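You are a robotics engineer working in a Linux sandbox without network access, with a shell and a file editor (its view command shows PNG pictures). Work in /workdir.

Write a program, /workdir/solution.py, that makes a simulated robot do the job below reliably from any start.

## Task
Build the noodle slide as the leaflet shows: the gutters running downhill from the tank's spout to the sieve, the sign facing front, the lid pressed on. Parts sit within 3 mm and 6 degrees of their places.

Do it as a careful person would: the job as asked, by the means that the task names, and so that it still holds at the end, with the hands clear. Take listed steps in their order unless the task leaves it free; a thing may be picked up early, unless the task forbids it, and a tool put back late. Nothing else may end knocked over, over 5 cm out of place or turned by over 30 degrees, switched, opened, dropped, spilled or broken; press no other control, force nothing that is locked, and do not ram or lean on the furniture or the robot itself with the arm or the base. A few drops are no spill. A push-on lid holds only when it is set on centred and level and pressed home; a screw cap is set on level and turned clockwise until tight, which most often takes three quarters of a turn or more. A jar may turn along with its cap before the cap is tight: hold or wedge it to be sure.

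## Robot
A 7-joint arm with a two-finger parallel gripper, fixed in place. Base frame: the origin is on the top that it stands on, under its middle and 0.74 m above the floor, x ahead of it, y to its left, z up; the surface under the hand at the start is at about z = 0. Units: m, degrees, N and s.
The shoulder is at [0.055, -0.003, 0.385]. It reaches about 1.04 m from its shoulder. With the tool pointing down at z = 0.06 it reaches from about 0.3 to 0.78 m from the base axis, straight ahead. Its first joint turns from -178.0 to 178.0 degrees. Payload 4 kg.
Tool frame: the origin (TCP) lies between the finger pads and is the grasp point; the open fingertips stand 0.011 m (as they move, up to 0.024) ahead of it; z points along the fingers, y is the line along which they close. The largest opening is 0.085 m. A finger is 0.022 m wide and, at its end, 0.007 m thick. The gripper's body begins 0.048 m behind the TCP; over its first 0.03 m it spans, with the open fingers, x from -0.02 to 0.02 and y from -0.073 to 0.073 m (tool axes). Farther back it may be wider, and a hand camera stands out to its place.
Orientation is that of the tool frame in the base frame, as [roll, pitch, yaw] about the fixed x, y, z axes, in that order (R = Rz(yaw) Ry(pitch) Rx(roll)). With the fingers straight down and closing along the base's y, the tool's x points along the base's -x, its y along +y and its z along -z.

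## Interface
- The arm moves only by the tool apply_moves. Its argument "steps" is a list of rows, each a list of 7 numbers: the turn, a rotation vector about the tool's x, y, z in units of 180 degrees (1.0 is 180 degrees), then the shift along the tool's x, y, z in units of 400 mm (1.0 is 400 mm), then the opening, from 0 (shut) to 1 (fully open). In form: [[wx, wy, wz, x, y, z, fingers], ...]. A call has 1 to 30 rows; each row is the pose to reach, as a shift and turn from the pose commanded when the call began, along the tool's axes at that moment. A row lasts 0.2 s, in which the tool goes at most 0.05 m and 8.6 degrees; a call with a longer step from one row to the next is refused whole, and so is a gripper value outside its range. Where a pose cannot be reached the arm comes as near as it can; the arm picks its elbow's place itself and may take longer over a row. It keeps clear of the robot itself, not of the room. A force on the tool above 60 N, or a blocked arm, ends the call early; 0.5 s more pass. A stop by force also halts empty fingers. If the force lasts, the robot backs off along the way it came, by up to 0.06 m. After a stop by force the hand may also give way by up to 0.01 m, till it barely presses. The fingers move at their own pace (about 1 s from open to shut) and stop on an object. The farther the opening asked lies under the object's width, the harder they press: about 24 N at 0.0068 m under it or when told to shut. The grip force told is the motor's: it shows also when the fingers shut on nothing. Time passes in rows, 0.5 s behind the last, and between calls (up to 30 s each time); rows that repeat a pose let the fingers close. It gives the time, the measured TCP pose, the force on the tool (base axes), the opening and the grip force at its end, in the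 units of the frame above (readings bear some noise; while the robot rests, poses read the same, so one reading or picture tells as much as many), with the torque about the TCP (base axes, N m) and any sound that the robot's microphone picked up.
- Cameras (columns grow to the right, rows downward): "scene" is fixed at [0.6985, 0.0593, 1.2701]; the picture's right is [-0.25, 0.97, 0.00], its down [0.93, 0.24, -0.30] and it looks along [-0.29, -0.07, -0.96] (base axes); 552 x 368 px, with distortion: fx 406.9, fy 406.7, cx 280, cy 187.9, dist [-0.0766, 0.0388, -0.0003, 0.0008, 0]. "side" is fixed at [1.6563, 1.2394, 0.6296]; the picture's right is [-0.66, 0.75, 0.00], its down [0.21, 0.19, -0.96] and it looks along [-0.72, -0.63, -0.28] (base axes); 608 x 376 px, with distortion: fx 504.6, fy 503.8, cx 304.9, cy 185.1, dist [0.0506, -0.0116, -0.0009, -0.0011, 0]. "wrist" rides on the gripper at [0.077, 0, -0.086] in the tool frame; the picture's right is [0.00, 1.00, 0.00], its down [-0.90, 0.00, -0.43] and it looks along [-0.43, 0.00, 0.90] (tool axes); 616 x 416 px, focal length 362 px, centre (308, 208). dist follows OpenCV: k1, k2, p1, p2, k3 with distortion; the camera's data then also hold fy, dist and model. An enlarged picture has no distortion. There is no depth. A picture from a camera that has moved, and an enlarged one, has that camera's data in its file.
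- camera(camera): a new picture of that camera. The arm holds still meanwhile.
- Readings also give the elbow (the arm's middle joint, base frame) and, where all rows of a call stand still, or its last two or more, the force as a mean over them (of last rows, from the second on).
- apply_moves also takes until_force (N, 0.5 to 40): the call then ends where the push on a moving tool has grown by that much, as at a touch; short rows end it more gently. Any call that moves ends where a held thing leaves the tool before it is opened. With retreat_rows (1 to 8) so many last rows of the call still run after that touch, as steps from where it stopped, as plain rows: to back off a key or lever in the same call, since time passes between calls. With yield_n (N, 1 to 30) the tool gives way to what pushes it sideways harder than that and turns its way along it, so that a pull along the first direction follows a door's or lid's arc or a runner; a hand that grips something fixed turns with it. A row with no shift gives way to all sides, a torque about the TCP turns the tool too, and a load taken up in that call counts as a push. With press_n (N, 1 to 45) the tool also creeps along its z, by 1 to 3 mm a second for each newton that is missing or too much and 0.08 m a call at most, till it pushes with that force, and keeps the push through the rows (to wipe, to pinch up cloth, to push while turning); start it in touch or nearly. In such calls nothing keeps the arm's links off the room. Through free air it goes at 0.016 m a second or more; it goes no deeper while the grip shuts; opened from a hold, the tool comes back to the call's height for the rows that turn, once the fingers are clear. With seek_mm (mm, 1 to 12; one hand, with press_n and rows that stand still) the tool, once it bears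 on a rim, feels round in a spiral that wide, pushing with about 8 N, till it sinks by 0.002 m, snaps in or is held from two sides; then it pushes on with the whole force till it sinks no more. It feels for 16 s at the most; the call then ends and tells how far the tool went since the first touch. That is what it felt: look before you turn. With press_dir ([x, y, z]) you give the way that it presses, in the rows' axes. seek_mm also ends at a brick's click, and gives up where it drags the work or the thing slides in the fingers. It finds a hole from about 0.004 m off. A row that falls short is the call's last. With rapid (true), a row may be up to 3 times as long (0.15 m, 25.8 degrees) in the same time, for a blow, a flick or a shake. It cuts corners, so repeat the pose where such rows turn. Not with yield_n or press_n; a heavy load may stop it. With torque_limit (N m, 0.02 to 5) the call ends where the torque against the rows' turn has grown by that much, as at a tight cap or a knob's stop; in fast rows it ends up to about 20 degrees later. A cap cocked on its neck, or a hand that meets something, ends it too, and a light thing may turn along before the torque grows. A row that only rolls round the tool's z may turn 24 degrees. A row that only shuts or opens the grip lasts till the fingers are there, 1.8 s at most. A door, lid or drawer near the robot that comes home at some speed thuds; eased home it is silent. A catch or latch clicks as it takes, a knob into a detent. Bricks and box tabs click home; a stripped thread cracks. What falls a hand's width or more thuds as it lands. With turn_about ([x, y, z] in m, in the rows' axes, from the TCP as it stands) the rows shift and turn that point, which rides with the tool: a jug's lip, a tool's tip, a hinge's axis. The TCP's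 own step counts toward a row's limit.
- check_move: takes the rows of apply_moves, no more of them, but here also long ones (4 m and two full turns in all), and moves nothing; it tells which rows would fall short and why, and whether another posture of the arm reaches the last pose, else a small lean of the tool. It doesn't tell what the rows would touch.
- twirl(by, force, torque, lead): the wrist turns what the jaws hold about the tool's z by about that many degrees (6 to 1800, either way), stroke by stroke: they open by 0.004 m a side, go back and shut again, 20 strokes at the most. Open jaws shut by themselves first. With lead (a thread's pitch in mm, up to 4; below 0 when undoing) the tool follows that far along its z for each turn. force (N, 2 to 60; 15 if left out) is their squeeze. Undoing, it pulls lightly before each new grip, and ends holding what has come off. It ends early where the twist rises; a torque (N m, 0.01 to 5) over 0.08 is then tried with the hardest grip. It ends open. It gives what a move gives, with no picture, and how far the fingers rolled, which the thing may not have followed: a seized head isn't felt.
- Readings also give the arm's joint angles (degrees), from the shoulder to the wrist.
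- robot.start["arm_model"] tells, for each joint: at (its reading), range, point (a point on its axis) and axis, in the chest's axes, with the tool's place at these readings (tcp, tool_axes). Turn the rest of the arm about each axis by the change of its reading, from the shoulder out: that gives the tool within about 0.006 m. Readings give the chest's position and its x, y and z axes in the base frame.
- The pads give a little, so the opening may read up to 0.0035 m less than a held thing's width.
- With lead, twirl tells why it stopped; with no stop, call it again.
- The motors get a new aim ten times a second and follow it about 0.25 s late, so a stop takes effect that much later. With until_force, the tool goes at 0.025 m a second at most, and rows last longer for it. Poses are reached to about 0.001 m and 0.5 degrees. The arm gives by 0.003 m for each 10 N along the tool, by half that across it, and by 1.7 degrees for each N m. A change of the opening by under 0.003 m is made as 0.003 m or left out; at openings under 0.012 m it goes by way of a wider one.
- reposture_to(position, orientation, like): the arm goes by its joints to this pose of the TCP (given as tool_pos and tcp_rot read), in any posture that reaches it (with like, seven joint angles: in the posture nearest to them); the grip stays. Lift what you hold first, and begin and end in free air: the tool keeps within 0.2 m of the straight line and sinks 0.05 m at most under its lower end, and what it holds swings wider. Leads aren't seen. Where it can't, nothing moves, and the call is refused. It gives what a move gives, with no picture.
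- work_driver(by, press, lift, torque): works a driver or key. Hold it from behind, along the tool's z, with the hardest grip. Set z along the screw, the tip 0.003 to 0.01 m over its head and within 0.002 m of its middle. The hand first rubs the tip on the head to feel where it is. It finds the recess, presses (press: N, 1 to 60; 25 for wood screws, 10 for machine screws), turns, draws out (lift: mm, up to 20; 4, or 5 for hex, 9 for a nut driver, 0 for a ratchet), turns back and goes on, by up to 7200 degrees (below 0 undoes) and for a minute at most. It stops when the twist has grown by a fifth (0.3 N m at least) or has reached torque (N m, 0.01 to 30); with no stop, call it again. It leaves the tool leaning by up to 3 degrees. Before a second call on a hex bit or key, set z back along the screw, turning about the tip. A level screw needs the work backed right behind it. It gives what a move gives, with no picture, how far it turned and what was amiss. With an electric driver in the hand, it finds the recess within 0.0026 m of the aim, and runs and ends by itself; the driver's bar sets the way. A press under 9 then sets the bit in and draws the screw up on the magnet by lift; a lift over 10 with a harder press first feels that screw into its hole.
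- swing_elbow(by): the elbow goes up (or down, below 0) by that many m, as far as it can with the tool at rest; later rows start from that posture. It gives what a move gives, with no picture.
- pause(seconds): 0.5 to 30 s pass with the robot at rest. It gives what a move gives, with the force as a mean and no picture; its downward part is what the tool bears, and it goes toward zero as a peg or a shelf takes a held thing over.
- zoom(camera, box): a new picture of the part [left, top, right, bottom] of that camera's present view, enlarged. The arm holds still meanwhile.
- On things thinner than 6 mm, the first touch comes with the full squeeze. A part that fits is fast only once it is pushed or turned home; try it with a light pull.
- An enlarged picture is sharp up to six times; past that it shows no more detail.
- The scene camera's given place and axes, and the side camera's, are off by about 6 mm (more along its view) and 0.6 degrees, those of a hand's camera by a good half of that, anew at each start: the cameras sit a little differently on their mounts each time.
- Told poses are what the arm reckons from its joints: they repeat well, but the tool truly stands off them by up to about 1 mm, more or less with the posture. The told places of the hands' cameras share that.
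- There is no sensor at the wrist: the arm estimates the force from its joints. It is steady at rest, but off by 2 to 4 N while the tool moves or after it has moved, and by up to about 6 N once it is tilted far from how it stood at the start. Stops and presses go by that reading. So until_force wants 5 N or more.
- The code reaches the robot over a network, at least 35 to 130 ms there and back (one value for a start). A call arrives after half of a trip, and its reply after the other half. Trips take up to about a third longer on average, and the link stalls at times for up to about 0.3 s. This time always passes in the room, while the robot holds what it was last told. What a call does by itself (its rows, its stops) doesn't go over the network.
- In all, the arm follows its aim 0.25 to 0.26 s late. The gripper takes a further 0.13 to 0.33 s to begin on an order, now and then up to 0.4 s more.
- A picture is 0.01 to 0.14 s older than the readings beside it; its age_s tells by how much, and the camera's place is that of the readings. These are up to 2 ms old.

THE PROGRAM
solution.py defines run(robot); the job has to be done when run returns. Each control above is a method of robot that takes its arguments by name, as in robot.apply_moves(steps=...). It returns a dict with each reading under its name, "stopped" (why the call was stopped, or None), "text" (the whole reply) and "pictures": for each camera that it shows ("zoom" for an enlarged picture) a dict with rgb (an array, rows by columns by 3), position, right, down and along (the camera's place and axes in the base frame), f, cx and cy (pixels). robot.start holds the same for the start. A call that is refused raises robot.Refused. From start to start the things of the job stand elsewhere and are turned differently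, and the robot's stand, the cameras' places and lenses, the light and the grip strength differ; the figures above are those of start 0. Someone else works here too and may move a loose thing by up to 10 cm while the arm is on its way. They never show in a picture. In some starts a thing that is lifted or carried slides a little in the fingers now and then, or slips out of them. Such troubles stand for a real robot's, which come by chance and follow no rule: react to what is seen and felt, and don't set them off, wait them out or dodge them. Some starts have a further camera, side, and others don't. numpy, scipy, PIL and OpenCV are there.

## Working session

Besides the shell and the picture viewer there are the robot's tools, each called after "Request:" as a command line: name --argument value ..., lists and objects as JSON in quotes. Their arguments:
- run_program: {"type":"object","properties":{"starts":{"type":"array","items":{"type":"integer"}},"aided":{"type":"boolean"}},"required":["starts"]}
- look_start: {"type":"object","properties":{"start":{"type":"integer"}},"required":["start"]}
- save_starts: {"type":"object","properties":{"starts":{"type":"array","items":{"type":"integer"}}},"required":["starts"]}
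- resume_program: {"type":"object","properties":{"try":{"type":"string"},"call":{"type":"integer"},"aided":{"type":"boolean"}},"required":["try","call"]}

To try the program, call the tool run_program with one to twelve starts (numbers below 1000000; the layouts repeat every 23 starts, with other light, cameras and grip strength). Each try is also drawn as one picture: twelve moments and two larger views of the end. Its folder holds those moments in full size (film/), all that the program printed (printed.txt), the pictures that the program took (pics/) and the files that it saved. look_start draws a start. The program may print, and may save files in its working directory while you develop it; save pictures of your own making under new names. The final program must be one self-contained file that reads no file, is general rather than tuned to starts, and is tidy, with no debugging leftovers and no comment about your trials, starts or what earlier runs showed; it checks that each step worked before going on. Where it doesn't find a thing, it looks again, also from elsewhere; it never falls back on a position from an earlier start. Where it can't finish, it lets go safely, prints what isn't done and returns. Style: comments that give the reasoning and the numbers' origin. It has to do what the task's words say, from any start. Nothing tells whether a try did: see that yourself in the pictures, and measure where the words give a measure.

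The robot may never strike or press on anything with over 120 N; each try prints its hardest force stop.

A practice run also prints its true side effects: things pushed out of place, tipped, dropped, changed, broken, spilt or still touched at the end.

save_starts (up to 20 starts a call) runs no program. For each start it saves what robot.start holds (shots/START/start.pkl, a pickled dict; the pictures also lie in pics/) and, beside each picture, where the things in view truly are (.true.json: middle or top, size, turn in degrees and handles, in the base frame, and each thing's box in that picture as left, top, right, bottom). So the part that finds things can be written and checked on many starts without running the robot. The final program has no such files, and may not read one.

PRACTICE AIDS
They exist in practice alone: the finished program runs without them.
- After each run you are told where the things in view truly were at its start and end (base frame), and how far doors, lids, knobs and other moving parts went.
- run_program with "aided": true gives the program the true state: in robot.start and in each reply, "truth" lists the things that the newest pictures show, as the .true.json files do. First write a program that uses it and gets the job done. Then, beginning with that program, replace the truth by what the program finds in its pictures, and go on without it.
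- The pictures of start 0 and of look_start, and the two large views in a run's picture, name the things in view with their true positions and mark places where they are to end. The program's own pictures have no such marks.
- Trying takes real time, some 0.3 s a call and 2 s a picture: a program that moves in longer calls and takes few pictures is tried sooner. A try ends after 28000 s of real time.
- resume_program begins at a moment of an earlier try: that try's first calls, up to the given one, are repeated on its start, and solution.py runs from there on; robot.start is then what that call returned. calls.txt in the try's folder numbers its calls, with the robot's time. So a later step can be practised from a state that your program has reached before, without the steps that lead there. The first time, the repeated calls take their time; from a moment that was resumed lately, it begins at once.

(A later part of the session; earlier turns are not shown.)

View /workdir/view/a.png

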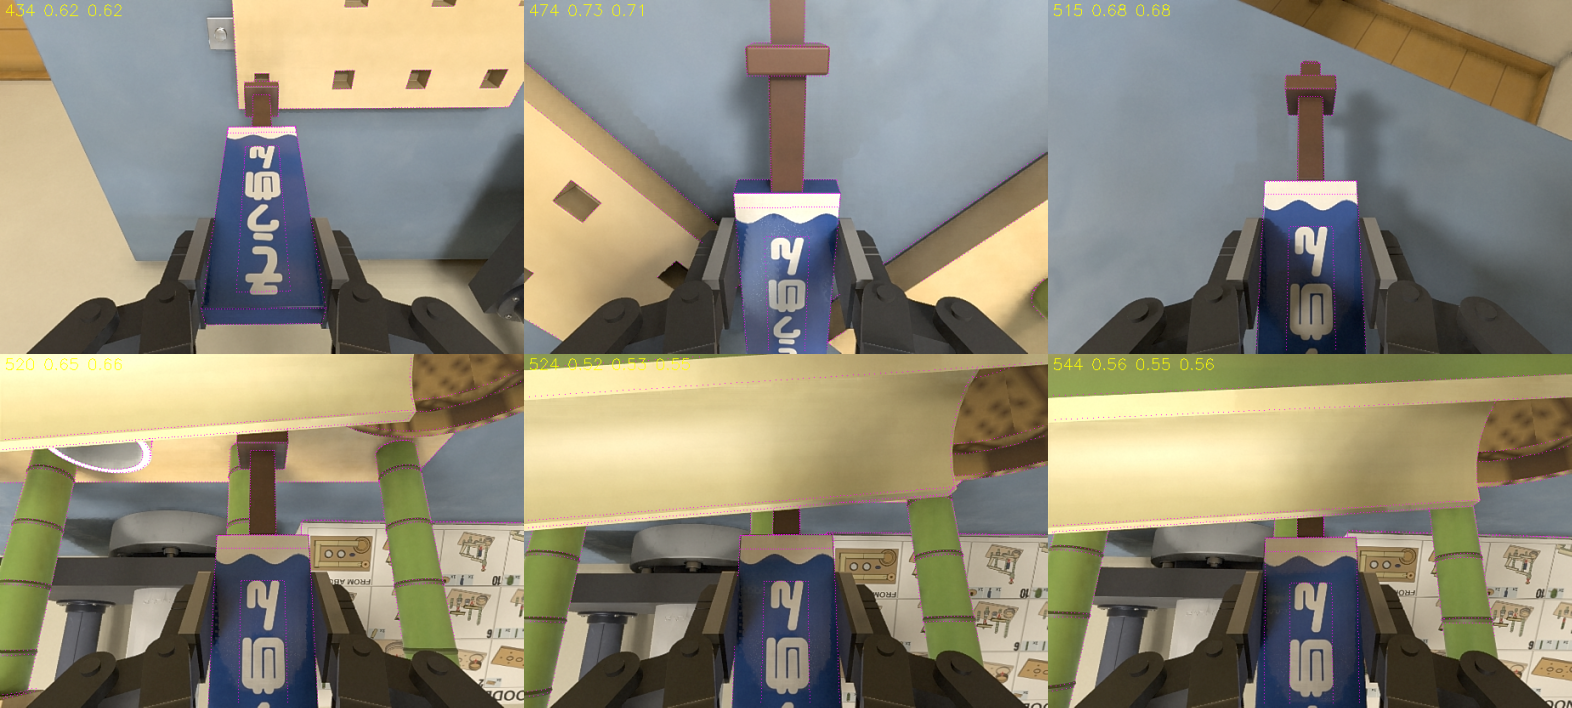

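```bash
cd /workdir && wc -l src/*.py && cat src/a_head.py src/b_shapes.py
```

```text
   84 src/a_head.py
  261 src/b_shapes.py
  187 src/c_space.py
  196 src/d_grips.py
   51 src/e_colours.py
  169 src/f_sight.py
  134 src/g_search.py
  102 src/h_arm.py
  205 src/i_bench.py
  363 src/j_job.py
 1752 total
"""Builds the noodle slide in the leaflet's order.

Every part has a small mesh model. The hand camera finds a part by its colours
and then fits the model's edges to the pictures: on the table, in the fingers
and in its place. A planner picks a grip that is clear of everything both where
the part is and where it goes. Lengths are in metres unless a comment says mm.
"""
import contextlib
import functools
import heapq
import itertools

import cv2
import numpy as np
from scipy.spatial.transform import Rotation

MM = 0.001
UP = np.array([0.0, 0.0, 1.0])


# ---------------------------------------------------------------- rigid poses

def pose(point=(0, 0, 0), axes=np.eye(3)):
    result = np.eye(4)
    result[:3, :3], result[:3, 3] = axes, point
    return result


def shift(x=0.0, y=0.0, z=0.0):
    return pose((x, y, z))


def turn(axis, degrees):
    first, second = {"x": (1, 2), "y": (2, 0), "z": (0, 1)}[axis]
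    result, sine = np.eye(4), np.sin(np.radians(degrees))
    result[first, first] = result[second, second] = np.cos(np.radians(degrees))
    result[second, first], result[first, second] = sine, -sine
    return result


def inverse(frame):
    return pose(-frame[:3, :3].T @ frame[:3, 3], frame[:3, :3].T)


def apply(frame, points):
    return points @ frame[:3, :3].T + frame[:3, 3]


def nudge(vector):
    """The pose of a small shift and rotation vector."""
    return pose(vector[:3], Rotation.from_rotvec(vector[3:]).as_matrix())


def twist(frame):
    return np.r_[frame[:3, 3], Rotation.from_matrix(frame[:3, :3]).as_rotvec()]


def apart(a, b):
    """Distance and angle in degrees between two poses."""
    step = twist(inverse(a) @ b)
    return np.linalg.norm(step[:3]), np.degrees(np.linalg.norm(step[3:]))


def between(a, b, share):
    return a @ nudge(twist(inverse(a) @ b) * share)


def lean(frame):
    """The angle in degrees between a frame's z and the vertical."""
    return np.degrees(np.arccos(np.clip(frame[2, 2], -1, 1)))


def raised(frame, height):
    return shift(z=height) @ frame


def unit(vectors):
    return vectors / np.maximum(np.linalg.norm(vectors, axis=-1, keepdims=True), 1e-12)


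def wrap(degrees):
    return (degrees + 180) % 360 - 180


# --------------------------------------------------------------------- shapes
# Sizes are in mm, measured by fitting these models to close-up pictures.

TABLE, WOOD, CREAM, GREEN, NODE, BROWN, WHITE, BLUE, WEAVE, HOLE, PAPER, PRINT, UNKNOWN = range(13)


class Shape:
    """A coloured mesh for the camera, and boxes and tubes for clearance checks."""

    def __init__(self, name, turns=1):
        self.name = name
        self.turns = turns  # symmetry about z: it looks the same this often in a turn (0: round)
        self.vertices, self.faces, self.colours, self.solids = [], [], [], []

    def sweep(self, rings, colours, frame=np.eye(4)):
        """Joins rings of points by four-sided faces."""
        rings = np.array(rings, float) * MM
        count, size = rings.shape[:2]
        first = sum(map(len, self.vertices))
        ring, at = np.meshgrid(np.arange(count - 1) * size, np.arange(size), indexing="ij")
        after = (at + 1) % size
        corners = np.stack([ring + at, ring + after, ring + size + after, ring + size + at], -1)
        colours = np.array(colours)
        self.vertices.append(apply(frame, rings.reshape(-1, 3)))
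        self.faces.append(first + corners.reshape(-1, 4))
        self.colours.append(np.broadcast_to(
            colours[:, None] if colours.ndim == 1 else colours, ring.shape).ravel())
        return self

    def lathe(self, profile, colours, frame=np.eye(4), sides=32):
        """A round body from (radius, height) pairs."""
        angles = np.arange(sides) * 2 * np.pi / sides
        # Corners stand out by as much as the flats fall short of the circle.
        circle = np.c_[np.cos(angles), np.sin(angles)] * 2 / (1 + np.cos(np.pi / sides))
        return self.sweep([np.c_[r * circle, np.full(sides, z)] for r, z in profile], colours, frame)

    def prism(self, profile, colours, frame=np.eye(4)):
        """A four-sided body from (half length, half width, height) triples."""
        return self.sweep([[(a, b, z), (-a, b, z), (-a, -b, z), (a, -b, z)] for a, b, z in profile],
                          colours, frame)

    def block(self, a, b, low, high, colours, frame=np.eye(4)):
        self.prism([(0, 0, low), (a, b, low), (a, b, high), (0, 0, high)], colours, frame)
        return self.solid_box(a, b, low, high, frame)

    def patch(self, a, b, colour, frame):
        """A flat mark on a face, such as the mouth of a hole."""
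        return self.prism([(a, b, 0.02), (0, 0, 0.02)], colour, frame)

    def solid_box(self, a, b, low, high, frame=np.eye(4)):
        centre = frame @ shift(z=(low + high) / 2 * MM)
        self.solids.append((centre, np.array([a, b, (high - low) / 2]) * MM, False))
        return self

    def solid_tube(self, inner, outer, low, high, frame=np.eye(4)):
        centre = frame @ shift(z=(low + high) / 2 * MM)
        middle, half = ((outer + inner) / 2, (outer - inner) / 2) if inner else (0, outer)
        self.solids.append((centre, np.array([middle, half, (high - low) / 2]) * MM, True))
        return self

    def finish(self):
        """Lists the edges with the two faces that meet in each."""
        self.vertices, self.faces, self.colours = map(
            np.concatenate, (self.vertices, self.faces, self.colours))
        quads = self.vertices[self.faces]
        self.normals = unit(np.cross(quads[:, 2] - quads[:, 0], quads[:, 3] - quads[:, 1]))
        sides = {}
        for face, corners in enumerate(self.faces):
            for ends in zip(corners, np.roll(corners, -1)):
                sides.setdefault(tuple(sorted(ends)), []).append(face)
        edges = np.array([(*ends, faces[0], faces[-1]) for ends, faces in sides.items()])
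        length = np.linalg.norm(self.vertices[edges[:, 0]] - self.vertices[edges[:, 1]], axis=1)
        self.edges = edges[length > 0.1 * MM]
        left, right = self.edges[:, 2], self.edges[:, 3]
        # An edge shows where the surface bends by over 25 degrees, changes colour or ends.
        self.marked = (((self.normals[left] * self.normals[right]).sum(1) < 0.9)
                       | (self.colours[left] != self.colours[right]) | (left == right))
        low, high = self.vertices.min(0), self.vertices.max(0)
        self.centre, self.height = (low + high) / 2, high[2]
        self.radius = np.linalg.norm(self.vertices - self.centre, axis=1).max()
        return self

    def balls(self):
        """Rows of (x, y, z, radius) that fill the solids, for checks of a moving body."""
        def spread(reach, radius):
            return np.linspace(-reach, reach, 1 + int(np.ceil(2 * reach / max(1.3 * radius, 6 * MM))))

        result = []
        for frame, (a, b, c), round_ in self.solids:
            radius = min(b, c) if round_ else min(a, b, c, 10 * MM)
            if round_:
                ring = a + b - radius
                angles = spread(np.pi * ring, radius) / max(ring, 1e-9)
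                points = [(ring * np.cos(angle), ring * np.sin(angle), z)
                          for angle in angles for z in spread(c - radius, radius / 2)]
            else:
                points = list(itertools.product(*(spread(half - radius, radius) for half in (a, b, c))))
            result.append(np.c_[apply(frame, np.array(points)), np.full(len(points), radius)])
        return np.concatenate(result)


def at_mm(x=0.0, y=0.0, z=0.0):
    return shift(x * MM, y * MM, z * MM)


# The board's x runs along it, away from the tank; its inscribed front faces -y.
BOARD_TOP = 26
POLE_HOLES = {1: (-40, -75.5), 2: (105, -75.5), 3: (165, 17.5),
              4: (70, 77.5), 5: (-75, 77.5), 6: (-187, 77.5)}
SIGN_HOLE = (-85, 7.5)
CUP_RINGS = ((-5, 2.5), (85, 2.5))
TUB_RING = (-148, -63.7)
RACK_TOP = 22
RACK_HOLES = [(x, y) for x in (-90, -30, 30) for y in (-30, 30)]
RACK_SIGN_HOLE = (95, 30)
TENON = 15  # every peg is this long, and ends in a 3 mm taper
GUTTER_RIM = at_mm(z=40.3) @ turn("y", 5)  # the channel falls by 5 degrees towards +x


def board_shape():
    shape = Shape("board").block(220, 127.5, 0, BOARD_TOP, WOOD)
    for hole in POLE_HOLES.values():
        shape.patch(7.2, 7.2, HOLE, at_mm(*hole, BOARD_TOP))
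    shape.patch(5.2, 5.2, HOLE, at_mm(*SIGN_HOLE, BOARD_TOP))
    for centre, inner, outer in [(c, 25.5, 29.9) for c in CUP_RINGS] + [(TUB_RING, 56.1, 61)]:
        frame = at_mm(*centre, BOARD_TOP)
        shape.lathe([(outer, 0), (outer, 5.5), (inner, 5.5), (inner, 0)], BROWN, frame)
        shape.solid_tube(inner, outer, 0, 6, frame)
    return shape.finish()


def rack_shape():
    shape = Shape("rack").block(115, 55, 0, RACK_TOP, WOOD)
    for hole in RACK_HOLES:
        shape.patch(7.7, 7.7, HOLE, at_mm(*hole, RACK_TOP))
    shape.patch(5.7, 5.7, HOLE, at_mm(*RACK_SIGN_HOLE, RACK_TOP))
    return shape.solid_box(137, 11, 0, 6).finish()  # with the tabs that screw it down


def pole_shape(rings):
    top = 35 + 40 * rings
    shape = Shape(f"{rings}-ring pole", turns=4)
    shape.prism([(0, 0, 0), (5.2, 5.2, 0), (7, 7, 3), (7, 7, TENON)], CREAM)
    shape.prism([(7, 7, top - TENON), (7, 7, top - 3), (5.2, 5.2, top), (0, 0, top)], CREAM)
    profile = [(0, TENON), (13.7, TENON), (14.45, TENON + 0.8)]
    for ring in range(rings):
        profile += [(14.45, 36.2 + 40 * ring), (14.7, 37.5 + 40 * ring), (14.45, 38.8 + 40 * ring)]
    profile += [(14.45, top - TENON - 0.8), (13.7, top - TENON), (0, top - TENON)]
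    shape.lathe(profile, [GREEN] * 2 + [GREEN, NODE, NODE] * rings + [GREEN] * 3, sides=24)
    return shape.solid_tube(0, 14.7, TENON, top - TENON).solid_box(7, 7, 0, top).finish()


def gutter_shape():
    angles = np.linspace(np.pi, 0, 13)
    rings = [[(x, r * np.cos(a), -r * np.sin(a)) for x, r in ((-85, 18), (85, 18), (85, 22), (-85, 22))]
             for a in angles]
    rings = [[np.mean(rings[0], 0)] * 4] + rings + [[np.mean(rings[-1], 0)] * 4]
    colours = [[CREAM] * 4] + [[CREAM, CREAM, GREEN, CREAM]] * 12 + [[CREAM] * 4]
    shape = Shape("gutter").sweep(rings, colours, GUTTER_RIM)
    # The high end is closed by a dark green wall.
    wall = [[(x, r * np.cos(a), 0.05 - r * np.sin(a) - (0 if r else 8)) for a in angles]
            for x, r in ((-84, 0), (-84, 19), (-78, 19), (-78, 0))]
    shape.sweep(wall, GREEN, GUTTER_RIM).block(17, 17, 0, 20, WOOD)
    for half_width, depth in ((22, 7), (19.5, 14), (13, 22)):
        shape.solid_box(85, half_width, -depth, 0, GUTTER_RIM)
    return shape.finish()


def tank_shape():
    spout = at_mm(29, 0, 31.5) @ turn("y", 101.5)
    shape = Shape("tank").block(17, 17, 0, 20, WOOD)
    shape.lathe([(0, 20), (28, 20), (28, 80), (23.9, 80), (23.9, 25), (0, 25)], GREEN)
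    shape.lathe([(0, -4), (5, -4), (5, 27.7), (0, 27.7)], CREAM, spout, sides=16)
    return shape.solid_tube(0, 28, 20, 80).solid_tube(0, 5, 0, 28, spout).finish()


def lid_shape():
    profile = [(0, 0), (21.2, 0), (24, 4), (24, 7), (28.9, 7), (28.9, 12), (8.9, 12),
               (8.9, 26.6), (7.4, 28.1), (0, 28.1)]
    shape = Shape("lid", turns=0).lathe(profile, [WOOD] * 6 + [BROWN] * 3)
    return shape.solid_tube(0, 24, 0, 7).solid_tube(0, 29, 7, 12).solid_tube(0, 9, 12, 28).finish()


def sign_shape():
    """Its two faces are lettered alike and look along y, as the board's front does."""
    shape = Shape("sign", turns=2).prism([(0, 0, 0), (3.2, 3.2, 0), (5, 5, 3), (5, 5, TENON)], BROWN)
    shape.block(11.8, 11.6, TENON, 22.8, BROWN).block(5.7, 5.5, 22.8, 65.3, BROWN)
    shape.block(19.9, 5.5, 65.3, 174.8, BLUE)
    for side in (0, 180):
        face = turn("z", side) @ at_mm(y=-5.5) @ turn("x", 90)
        shape.patch(19.8, 3, WHITE, face @ at_mm(y=68.4)).patch(9, 42, PRINT, face @ at_mm(y=127))
    return shape.solid_box(5, 5, 0, TENON).finish()


def cup_shape():
    wall = [(24.45, z) for z in (0, 12.1, 13.8, 24, 35.9, 40, 41.7, 48)]
    profile = [(0, 0), *wall, (20.85, 48), (20.85, 5.2), (0, 5.2)]
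    shape = Shape("cup", turns=0).lathe(profile, [WHITE] + [WHITE, BLUE] * 3 + [WHITE] * 4)
    return shape.solid_tube(20.8, 24.5, 0, 48).solid_tube(0, 24, 0, 5).finish()


def tub_shape():
    profile = [(0, 0), (55, 0), (55, 10.6), (55, 13.2), (55, 26.6), (55, 29.2), (55, 36), (49.8, 36),
               (49.8, 5), (0, 5)]
    shape = Shape("tub", turns=0).lathe(profile, [WOOD, WOOD, BROWN, WOOD, BROWN] + [WOOD] * 4)
    return shape.solid_tube(49.8, 55, 0, 36).solid_tube(0, 55, 0, 5).finish()


def sieve_shape():
    profile = [(0, 0), (36.2, 0), (46, 22), (55.8, 22), (55.8, 36), (51.7, 36), (51.7, 26), (43.8, 26),
               (33.9, 4), (0, 4)]
    shape = Shape("sieve", turns=0).lathe(profile, WEAVE)
    shape.solid_tube(51.7, 55.8, 22, 36).solid_tube(43, 55, 22, 26)
    return shape.solid_tube(34, 44, 4, 22).solid_tube(0, 37, 0, 4).finish()


def leaflet_shape():
    """A sheet that leans back on a strut, with its foot along y."""
    sheet = at_mm(z=4) @ turn("y", -28)
    shape = Shape("leaflet").block(1, 209, 0, 305, PAPER, sheet)
    return shape.solid_box(60, 209, 0, 100, at_mm(x=-120)).finish()


def stand_shape():
    """The plate, pedestal, first link and post of the robot's own stand."""
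    shape = Shape("stand").block(103, 173, 75, 101, UNKNOWN, at_mm(22.5, 42.5))
    for x, y, radius, high in ((60, 0, 80, 75), (60, 0, 50, 440), (-44, 169, 28, 1000)):
        shape.lathe([(radius, 0), (radius, high), (0, high)], UNKNOWN, at_mm(x, y), sides=16)
        shape.solid_tube(0, radius, 0, high, at_mm(x, y))
    return shape.finish()


def fingertip(gap):
    """How far the tips stand ahead of the TCP: the fingers swing on 57 mm links."""
    return 24.3 - 57.15 + np.sqrt(57.15 ** 2 - (gap / 2 - 5.3) ** 2)


@functools.cache
def hand_shape(gap, shut):
    """The hand in the tool frame; its pads reach as far as they will when shut to `shut`."""
    shape, tip, half = Shape("hand"), fingertip(gap), gap / 2
    for side in (1, -1):
        shape.block(11, 3.75, tip - 37, fingertip(shut), UNKNOWN, at_mm(y=side * (half + 3.75)))
        shape.block(8, 3, tip - 37, tip - 6, UNKNOWN, at_mm(y=side * (half + 8)))
        shape.block(14, 9, tip - 54, tip - 34, UNKNOWN, at_mm(y=side * (half + 9)))
    shape.block(20, half + 31, -90, min(tip - 52, -48), UNKNOWN)
    for side in (1, -1):
        shape.block(20, 9, -60, tip - 48, UNKNOWN, at_mm(y=side * (half + 20)))
    shape.solid_tube(0, 41, -145, -78).solid_tube(0, 48, -330, -140)
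    shape.solid_box(25, 23, -113, -77, at_mm(x=78))  # the camera
    shape.solid_box(48, 49, -166, -124, at_mm(x=48)).solid_box(12, 21, -123, -79, at_mm(x=-47))
    return shape.finish()


LEAFLET, STAND = leaflet_shape(), stand_shape()
BOARD, RACK, GUTTER, TANK, LID = board_shape(), rack_shape(), gutter_shape(), tank_shape(), lid_shape()
SIGN, CUP, TUB, SIEVE = sign_shape(), cup_shape(), tub_shape(), sieve_shape()
POLES = {rings: pole_shape(rings) for rings in range(1, 7)}
```

```bash
cd /workdir && cat src/c_space.py src/d_grips.py
```

```text
# ---------------------------------------------------------- reach and clearance

SHOULDER = np.array([0.06, 0.0, 0.385])  # this and the links' lengths are from arm_model
UPPER_ARM, FOREARM, WRIST_TO_TCP = 0.4208, 0.3143, 0.3095
# Shoulder to wrist: the elbow's limits allow 0.243 to 0.735.
SHORTEST, LONGEST = 0.252, 0.722
MOST_BEND = 116  # of the wrist, whose joint stops at 120 degrees
FAR = 0.03  # gaps wider than this are all equally good


class Thing:
    def __init__(self, shape, frame=np.eye(4)):
        self.shape, self.pose = shape, frame
        self.fallen = False  # if so, it may lean on something
        self.close_up = False  # whether close pictures from two sides have shown it here

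    @property
    def middle(self):
        return apply(self.pose, self.shape.centre)


class Obstacles:
    """The solids of some things, ready for many distance checks."""

    def __init__(self, things):
        solids = [(thing.pose @ frame, half, round_, owner) for owner, thing in enumerate(things)
                  for frame, half, round_ in thing.shape.solids]
        frames, self.halves, self.round, self.owners = map(np.array, zip(*solids))
        self.axes, self.centres = frames[:, :3, :3], frames[:, :3, 3]
        self.own_stand = np.array([thing.shape is STAND for thing in things])
        bounds = self.halves.copy()
        bounds[self.round, :2] = bounds[self.round, :2].sum(1, keepdims=True)
        self.bounds = np.einsum("sij,sj->si", np.abs(self.axes), bounds)

    def distances(self, centres, margin):
        """From each solid within `margin` of the points to each point, and whose those solids are."""
        low, high = centres.min(0) - margin, centres.max(0) + margin
        near = ((self.centres + self.bounds > low) & (self.centres - self.bounds < high)).all(1)
        local = (centres - self.centres[near, None]) @ self.axes[near]
        halves, round_ = self.halves[near, None], self.round[near]
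        beyond = np.abs(local) - halves
        off_wall = np.hypot(local[round_, :, 0], local[round_, :, 1]) - halves[round_, :, 0]
        beyond[round_, :, 0] = -1
        beyond[round_, :, 1] = np.abs(off_wall) - halves[round_, :, 1]
        return np.linalg.norm(np.maximum(beyond, 0), axis=2) + np.minimum(beyond.max(2), 0), self.owners[near]

    def ball_gaps(self, centres, radii):
        """For each thing, its least distance to any of the balls, up to FAR."""
        distances, owners = self.distances(centres, radii.max() + FAR)
        result = np.full(len(self.own_stand), FAR)
        np.minimum.at(result, owners, (distances - radii).min(1, initial=FAR))
        return result

    def overlap(self, thing):
        """The share of a thing that lies inside these."""
        return (self.distances(apply(thing.pose, thing.shape.balls[:, :3]), 0)[0] < 0).any(0).mean()

    def part_gaps(self, shape, frame):
        return self.ball_gaps(apply(frame, shape.balls[:, :3]), shape.balls[:, 3])

    def gaps(self, tool, hand, load=None):
        """The same for the hand, the forearm and `load`, a thing posed in the tool frame."""
        elbow, wrist = elbow_and_wrist(tool)
        # The robot swings its elbow clear of its own stand by itself.
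        forearm = self.ball_gaps(np.linspace(wrist, elbow, 7), np.linspace(0.055, 0.07, 7))
        result = np.minimum(np.where(self.own_stand, FAR, forearm), self.part_gaps(hand, tool))
        return np.minimum(result, self.part_gaps(load.shape, tool @ load.pose)) if load else result


def elbow_and_wrist(tools):
    """Where these joints are with the elbow straight up, the arm's usual posture."""
    wrist = tools[..., :3, 3] - WRIST_TO_TCP * tools[..., :3, 2]
    span = np.linalg.norm(wrist - SHOULDER, axis=-1, keepdims=True)
    along = (wrist - SHOULDER) / span
    foot = (UPPER_ARM ** 2 - FOREARM ** 2 + span ** 2) / (2 * span)
    upward = unit(UP - along * along[..., 2:])
    return SHOULDER + foot * along + np.sqrt(np.maximum(UPPER_ARM ** 2 - foot ** 2, 0)) * upward, wrist


def polar(tools, near=0.0):
    """Tool poses as the arm sees them: the wrist's bearing and distance, the TCP's height,
    then the tool's tilt (two numbers) and spin relative to the plane of the arm."""
    wrist = tools[..., :3, 3] - WRIST_TO_TCP * tools[..., :3, 2] - SHOULDER
    bearing = np.arctan2(wrist[..., 1], wrist[..., 0])
    axes = Rotation.from_rotvec(-bearing[..., None] * UP).as_matrix() @ tools[..., :3, :3]
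    hinge = np.cross(-UP, axes[..., 2])
    tilt = unit(hinge) * np.arccos(np.clip(-axes[..., 2, 2:], -1, 1))
    upright = Rotation.from_rotvec(-tilt).as_matrix() @ axes
    spin = near + wrap(np.degrees(np.arctan2(upright[..., 1, 0], upright[..., 0, 0])) - near)
    return np.stack([np.degrees(bearing), np.hypot(wrist[..., 0], wrist[..., 1]), tools[..., 2, 3],
                     np.degrees(tilt[..., 0]), np.degrees(tilt[..., 1]), spin], -1)


def unpolar(bearing, distance, height, tilt_x, tilt_y, spin):
    """The inverse of polar; the wrist is moved in or out as far as the arm's reach demands."""
    tool = (turn("z", bearing) @ nudge(np.radians([0, 0, 0, tilt_x, tilt_y, 0]))
            @ turn("z", spin) @ turn("x", 180))
    rise = height - WRIST_TO_TCP * tool[2, 2] - SHOULDER[2]
    distance = np.clip(distance, *np.sqrt(np.maximum(np.square([SHORTEST, LONGEST]) - rise ** 2, 0.01)))
    wrist = SHOULDER + apply(turn("z", bearing), np.array([distance, 0, rise]))
    return pose(wrist + WRIST_TO_TCP * tool[:3, 2], tool[:3, :3])


def stretch_and_bend(tools):
    """The distance from shoulder to wrist, and the angle between forearm and tool."""
    elbow, wrist = elbow_and_wrist(tools)
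    cosine = np.clip((unit(wrist - elbow) * tools[..., :3, 2]).sum(-1), -1, 1)
    return np.linalg.norm(wrist - SHOULDER, axis=-1), np.degrees(np.arccos(cosine))


def strain(tools):
    """A cost for awkward tool poses, infinite for those out of reach."""
    span, bend = stretch_and_bend(tools)
    bearing, _, _, tilt_x, tilt_y, spin = np.moveaxis(np.abs(polar(tools)), -1, 0)
    # Past a spin of about 135 degrees the arm swings its elbow sideways to spare its last joint.
    cost = (np.hypot(tilt_x, tilt_y) / 40 + tilt_x / 80 + spin / 300 + np.maximum(spin - 120, 0) / 12
            + np.maximum(0.27 - span, 0) * 30 + np.maximum(span - 0.69, 0) * 30)
    feasible = (span > SHORTEST) & (span < LONGEST) & (bend < MOST_BEND - 4) & (spin < 165) & (bearing < 135)
    return np.where(feasible, cost, np.inf)


def straightened(tool, share):
    """The tool turned about its TCP by this share of the way to pointing straight down."""
    hinge = unit(np.cross(tool[:3, 2], -UP)) * np.radians(180 - lean(tool)) * share
    return pose(tool[:3, 3], Rotation.from_rotvec(hinge).as_matrix() @ tool[:3, :3])


def line(start, end, step=0.01):
    """Poses from `start` to `end`, about `step` or 2 degrees apart, without the first."""
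    distance, angle = apart(start, end)
    count = 1 + int(max(distance / step, angle / 2))
    return [between(start, end, share) for share in np.linspace(0, 1, count + 1)[1:]]


def route(start, end, spin, hand, load, obstacles, area, lowest):
    """Legs of a way between two poses: up, round the base and down again.

    Takes the lowest way that keeps 25 mm clear, or else the one that keeps most clear.
    A load is kept away from the table's open edges, over which it could fall.
    """
    def room(tool):
        return obstacles.gaps(tool, hand, load).min()

    def arc(level, bulge, upright):
        first, last = polar(straightened(start, upright), spin), polar(straightened(end, upright))
        count = 2 + int(np.max(np.abs(last - first) / [2.5, 0.02, 0.02, 5, 5, 8]))
        shares = np.linspace(0, 1, count)[:, None]
        numbers = first + (last - first) * shares
        numbers[:, 1:2] += bulge * np.sin(np.pi * shares)
        numbers[:, 2] = np.linspace(max(level, start[2, 3]), max(level, end[2, 3]), count)
        return np.array([unpolar(*row) for row in numbers])

    def risk(bulge):
        x, y, _ = (arc(0, bulge, 0) @ load.pose)[:, :3, 3].T
        to_edge = np.min([area[1, 0] - x, y - area[0, 1], area[1, 1] - y], 0)
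        return 2.5 * np.maximum(0.18 - to_edge, 0).mean()

    wanted = [min(0.025, room(tool) - 0.001) for tool in (start, end)]
    spans, bends = stretch_and_bend(np.array([start, end]))
    bulges = {bulge: 0.5 * abs(bulge) + (risk(bulge) if load else 0)
              for bulge in (0, 0.04, -0.04, 0.08, -0.08, -0.13, 0.16)}
    levels = np.arange(max(min(start[2, 3], end[2, 3]), lowest), 0.64, 0.03)
    # A hand that is tilted far may have to be set upright on its way up, and tilted on its way down.
    uprights = (0, 0.5, 1) if min(lean(start), lean(end)) < 150 else (0,)
    best, best_lack = None, 0.015
    for level, bulge, upright in sorted(itertools.product(levels, bulges, uprights),
                                        key=lambda way: way[0] + bulges[way[1]] + 0.08 * way[2]):
        tools = arc(level, bulge, upright)
        passed = np.array([*tools[1:-1], *line(start, tools[0], 0.03), *line(end, tools[-1], 0.03)])
        span, bend = stretch_and_bend(passed)
        if (span.min() < min(SHORTEST, *spans) - 0.005 or span.max() > max(LONGEST, *spans) + 0.005
                or bend.max() > max(MOST_BEND, *bends + 1)):
            continue
        # Close to either end, the way needn't be roomier than that end is.
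        lack = 0.0
        for tool in passed:
            need = min(0.025, *(near + 0.1 * apart(tool, at)[0] for near, at in zip(wanted, (start, end))))
            lack = max(lack, need - room(tool))
            if lack >= best_lack:
                break
        if lack < best_lack:
            best, best_lack = [line(start, tools[0]), list(tools[1:]), line(tools[-1], end)], lack
        if best_lack == 0:
            break
    return best


# ---------------------------------------------------------------------- grips

HOVER = 0.075  # backed off this far, the hand has its grasp point mid-picture
# The corners of the camera, the wrist and the fingertips: one of them is first to meet the table.
HAND_CORNERS = np.array([[103, 0, -77], [-59, 0, -79], [10, 0, 20], [-10, 0, 20]]) * MM


class Grip:
    """The tool's pose in a part's frame, with the part's width and the opening to come in with (mm)."""

    def __init__(self, frame, width, opening, cost=0.0):
        self.pose, self.width, self.opening, self.cost = frame, width, opening, cost

    @property
    def hand(self):
        return hand_shape(self.opening, round(self.width))


def pinches(point, width, depth, headings, pitches, rolls=(0,), margins=(9, 4), cost=0.0):
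    """Grips from above at `point`, which lies `depth` behind the fingertips.

    The heading is the camera's side; the pitch turns the hand about its closing line.
    """
    result = []
    for heading, pitch, roll, margin in itertools.product(headings, pitches, rolls, margins):
        frame = (at_mm(*point) @ turn("z", heading) @ turn("x", 180 + roll) @ turn("y", pitch)
                 @ at_mm(z=depth - fingertip(width)))
        extra = abs(roll) / 15 + (margins[0] - margin) / 6
        result.append(Grip(frame, width, round(min(width + 2 * margin, 85)), cost + extra))
    return result


def top_grips(shape):
    """Grips for a part that stands upright, without those that its symmetry gives."""
    slight = (0, -8, 8, -16, 16, -24, 24, -32, 32)
    steep = slight + (-45, 45, -60, 60, -75, 75, -90, 90)
    if shape is CUP:
        return pinches((0, 0, 33), 49, 15, [0], steep)
    if shape is TANK:
        # With the spout on the camera's side, the tank's turn can be seen in the hand.
        return [grip for heading in range(-180, 180, 15) for grip in pinches(
            (0, 0, 62), 56, 16, [heading], steep, cost=max(abs(heading) - 40, 0) / 40)]
    if shape is LID:
        return [grip for depth in (5, 3) for grip in pinches(
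            (0, 0, 20), 17.8, depth, [0], slight, cost=(5 - depth) / 4)]
    if shape in (TUB, SIEVE):
        # Both are wider than the hand opens, so it pinches the wall; the sieve's is 10 mm deep.
        radius, width, height, depths = (52.4, 5.2, 26, [10]) if shape is TUB else (53.7, 4.1, 32, [4, 2])
        return [grip for depth in depths for grip in pinches(
            (radius, 0, height), width, depth, (90, -90), slight, margins=(7, 4), cost=(depths[0] - depth) / 4)]
    if shape is GUTTER:
        # Taken a little towards the camera's end, that end stays in the picture.
        return [grip for side in (1, -1) for grip in pinches(
            apply(GUTTER_RIM, np.array([side * 12 * MM, 0, 0])) / MM, 44, 15, [90 - side * 90], slight,
            rolls=(0, -8, 8, -16, 16, -24, 24), margins=(7, 3))]
    if shape is SIGN:
        sites = itertools.product(((152, 0), (120, 0.3), (90, 0.6)), (14, 6, 3), ((39.8, 90), (11, 0)))
        return [grip for (height, cost), depth, (width, heading) in sites for grip in pinches(
            (0, 0, height), width, depth, [heading], range(-105, 106, 15), cost=cost + (14 - depth) / 20)]
    return [grip for depth in (16, 9) for grip in pinches(
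        (0, 0, shape.height / MM - TENON - 17), 29, depth, range(0, 90, 15), steep, cost=(16 - depth) / 10)]


def side_grips(shape):
    """Grips from all sides, for a part that has fallen over."""
    if shape is GUTTER:  # across the channel, or by the foot
        sites = [((x, 0, 37 - x / 11), 44, [8], (0, 180), 0) for x in (-12, 12)]
        sites += [((0, y, z), 34, (8, 2), (90, 270), 0.3) for y in (-10, 0, 10) for z in (3, 6)]
        sites += [((0, 0, 8), 34, [6], (0, 180), 0.3)]
    elif shape is LID:  # by the knob, or across the disc
        sites = [((0, 0, 20), 17.8, [4], [0], 0)] + [((0, 0, z), 57.8, (8, 4), [0], 1) for z in (9.5, 14)]
    elif shape is SIEVE:  # across its bottom
        sites = [((0, 0, 5), 77, (8, 4), [0], 1)]
    elif shape is CUP:
        sites = [((0, 0, height), 49, (12, 6), [0], 0) for height in (14, 24, 34)]
    elif shape is TANK:
        sites = [((0, 0, height), 56, (12, 6), range(0, 360, 15), 0) for height in (48, 62)]
    elif shape.turns == 4:  # held far from its middle, a lying pole may swing in the fingers
        middle = shape.height / MM / 2
        sites = [((0, 0, middle + lever), 29, (10, 5), range(0, 90, 15), lever / 60)
                 for lever in np.arange(0, middle - 22, 30)]
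    else:
        sites = []
    return [grip for point, width, depths, headings, cost in sites for depth in depths for grip in pinches(
        point, width, depth, headings, range(-180, 180, 15), cost=0.3 + cost + (depths[0] - depth) / 10)]


@functools.cache
def grips(shape, upright):
    """The grips for which the open hand can slide over the part without touching it."""
    part = Obstacles([Thing(shape)])
    return [grip for grip in top_grips(shape) + ([] if upright else side_grips(shape))
            if all(part.part_gaps(grip.hand, grip.pose @ shift(z=-back))[0] > 0.5 * MM
                   for back in (0, 0.02, 0.045, HOVER))]


def either_end_up(shape, frame):
    """A pole's two ends are alike, so it has two poses where any other part has one."""
    return [frame, frame @ shift(z=shape.height) @ turn("x", 180)] if shape.turns == 4 else [frame]


@functools.cache
def symmetries(shape):
    """The turns that bring a part onto itself; for a round part, one every 15 degrees."""
    count = shape.turns or 24
    return np.array([end @ turn("z", 360 * step / count)
                     for end in either_end_up(shape, np.eye(4)) for step in range(count)])


def nearest_alike(shape, frame, reference):
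    """Of the poses that look like `frame`, the one turned most like `reference`."""
    frame = max(either_end_up(shape, frame), key=lambda end: end[:3, 2] @ reference[:3, 2])
    step = inverse(frame) @ reference
    angle = np.degrees(np.arctan2(step[1, 0] - step[0, 1], step[0, 0] + step[1, 1]))
    return frame @ turn("z", round(angle * shape.turns / 360) * 360 / shape.turns if shape.turns else angle)


def reach(tools):
    """The strain at these grasp poses and on the way in; infinite where the hand is in the table."""
    above = ((tools[..., 2, :3] @ HAND_CORNERS.T).min(-1) + tools[..., 2, 3] > 0) & (tools[..., 2, 2] < 0.3)
    costs = np.full(above.shape, np.inf)
    if above.any():
        costs[above] = np.maximum(strain(tools[above]), strain(tools[above] @ shift(z=-HOVER)))
    return costs


def crowding(tool, grip, obstacles):
    """A cost for how close the hand comes to things on its way in to `tool`, and up from there."""
    gaps, back = 0.02, tool @ shift(z=-HOVER)
    for frame in (tool, tool @ shift(z=-0.02), tool @ shift(z=-0.045), back, raised(tool, 0.03),
                  raised(tool, 0.08), raised(back, 0.08)):
        gaps = np.minimum(gaps, obstacles.gaps(frame, grip.hand))
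        if gaps.min() < 0.5 * MM:
            return np.inf
    return (3 * (1 - gaps / 0.02) ** 3).sum()


class Seat:
    """A place for a part: what carries it, where in that thing's frame, and how deep it goes in (mm).

    A part that is let go leaning comes to rest in another seat, `rest`.
    """

    def __init__(self, carrier, frame, depth=0, cost=0.0, rest=None):
        self.carrier, self.frame, self.depth, self.cost = carrier, frame, depth, cost
        self.rest = rest or self

    @property
    def pose(self):
        return self.carrier.pose @ self.frame


def plan(shape, choices, start, goals, stops, obstacles, shunned):
    """The cheapest way to bring a part from `start` (None: it is held) to one of the goals.

    It may be put down at up to two of the stops for a new grip. Returns the cost, the first grip, the
    first seat and the part's turn in that seat; or None. Reach is cheap to judge and clearance is
    not, so clearance is worked out only along the way that is best on what is known so far.
    """
    seats = [Seat(Thing(shape), np.eye(4) if start is None else start, cost=np.inf), *goals, *stops]
    arrived = [seat in goals for seat in seats]
    rests = [seats.index(seat if seat in goals else seat.rest) for seat in seats]
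    seat_costs, grip_costs = (np.array([each.cost for each in group]) for group in (seats, choices))
    holds = symmetries(shape) @ np.array([grip.pose for grip in choices])[:, None]
    costs = np.array([reach(seat.pose @ holds) for seat in seats])  # by seat, grip and symmetry
    known = np.zeros(costs.shape, bool)
    if start is None:
        costs[0], known[0] = 0, True
    least = costs.min(2)
    while True:
        # Backwards from the goals: for each grip the best seat, then for each seat the best grip.
        ahead, tables = np.full(len(seats), np.inf), []
        for _ in range(3 if stops else 1):
            putting = least + (np.where(arrived, 0, ahead) + seat_costs)[:, None]
            taking = least[rests] + grip_costs + putting.min(0)
            ahead = taking.min(1)
            tables.append((taking.argmin(1), putting.argmin(0)))
        if ahead[0] == np.inf:
            return None
        at, way = 0, []
        for best_grip, best_seat in reversed(tables):
            if not arrived[at]:
                which = best_grip[at]
                way += [(row, which, costs[row, which].argmin()) for row in (rests[at], best_seat[which])]
                at = best_seat[which]
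        if all(known[entry] for entry in way):
            (_, which, first), (at, _, second) = way[:2]
            grip = Grip(holds[which, first], choices[which].width, choices[which].opening)
            return ahead[0], grip, seats[at], symmetries(shape)[second] @ inverse(symmetries(shape)[first])
        at, which, variant = entry = next(entry for entry in way if not known[entry])
        tool = seats[at].pose @ holds[which, variant]
        costs[entry] += crowding(tool, choices[which], obstacles) + 1.5 * sum(
            distance < 0.04 and angle < 25 for distance, angle in (apart(tool, other) for other in shunned))
        known[entry], least[at, which] = True, costs[at, which].min()
```

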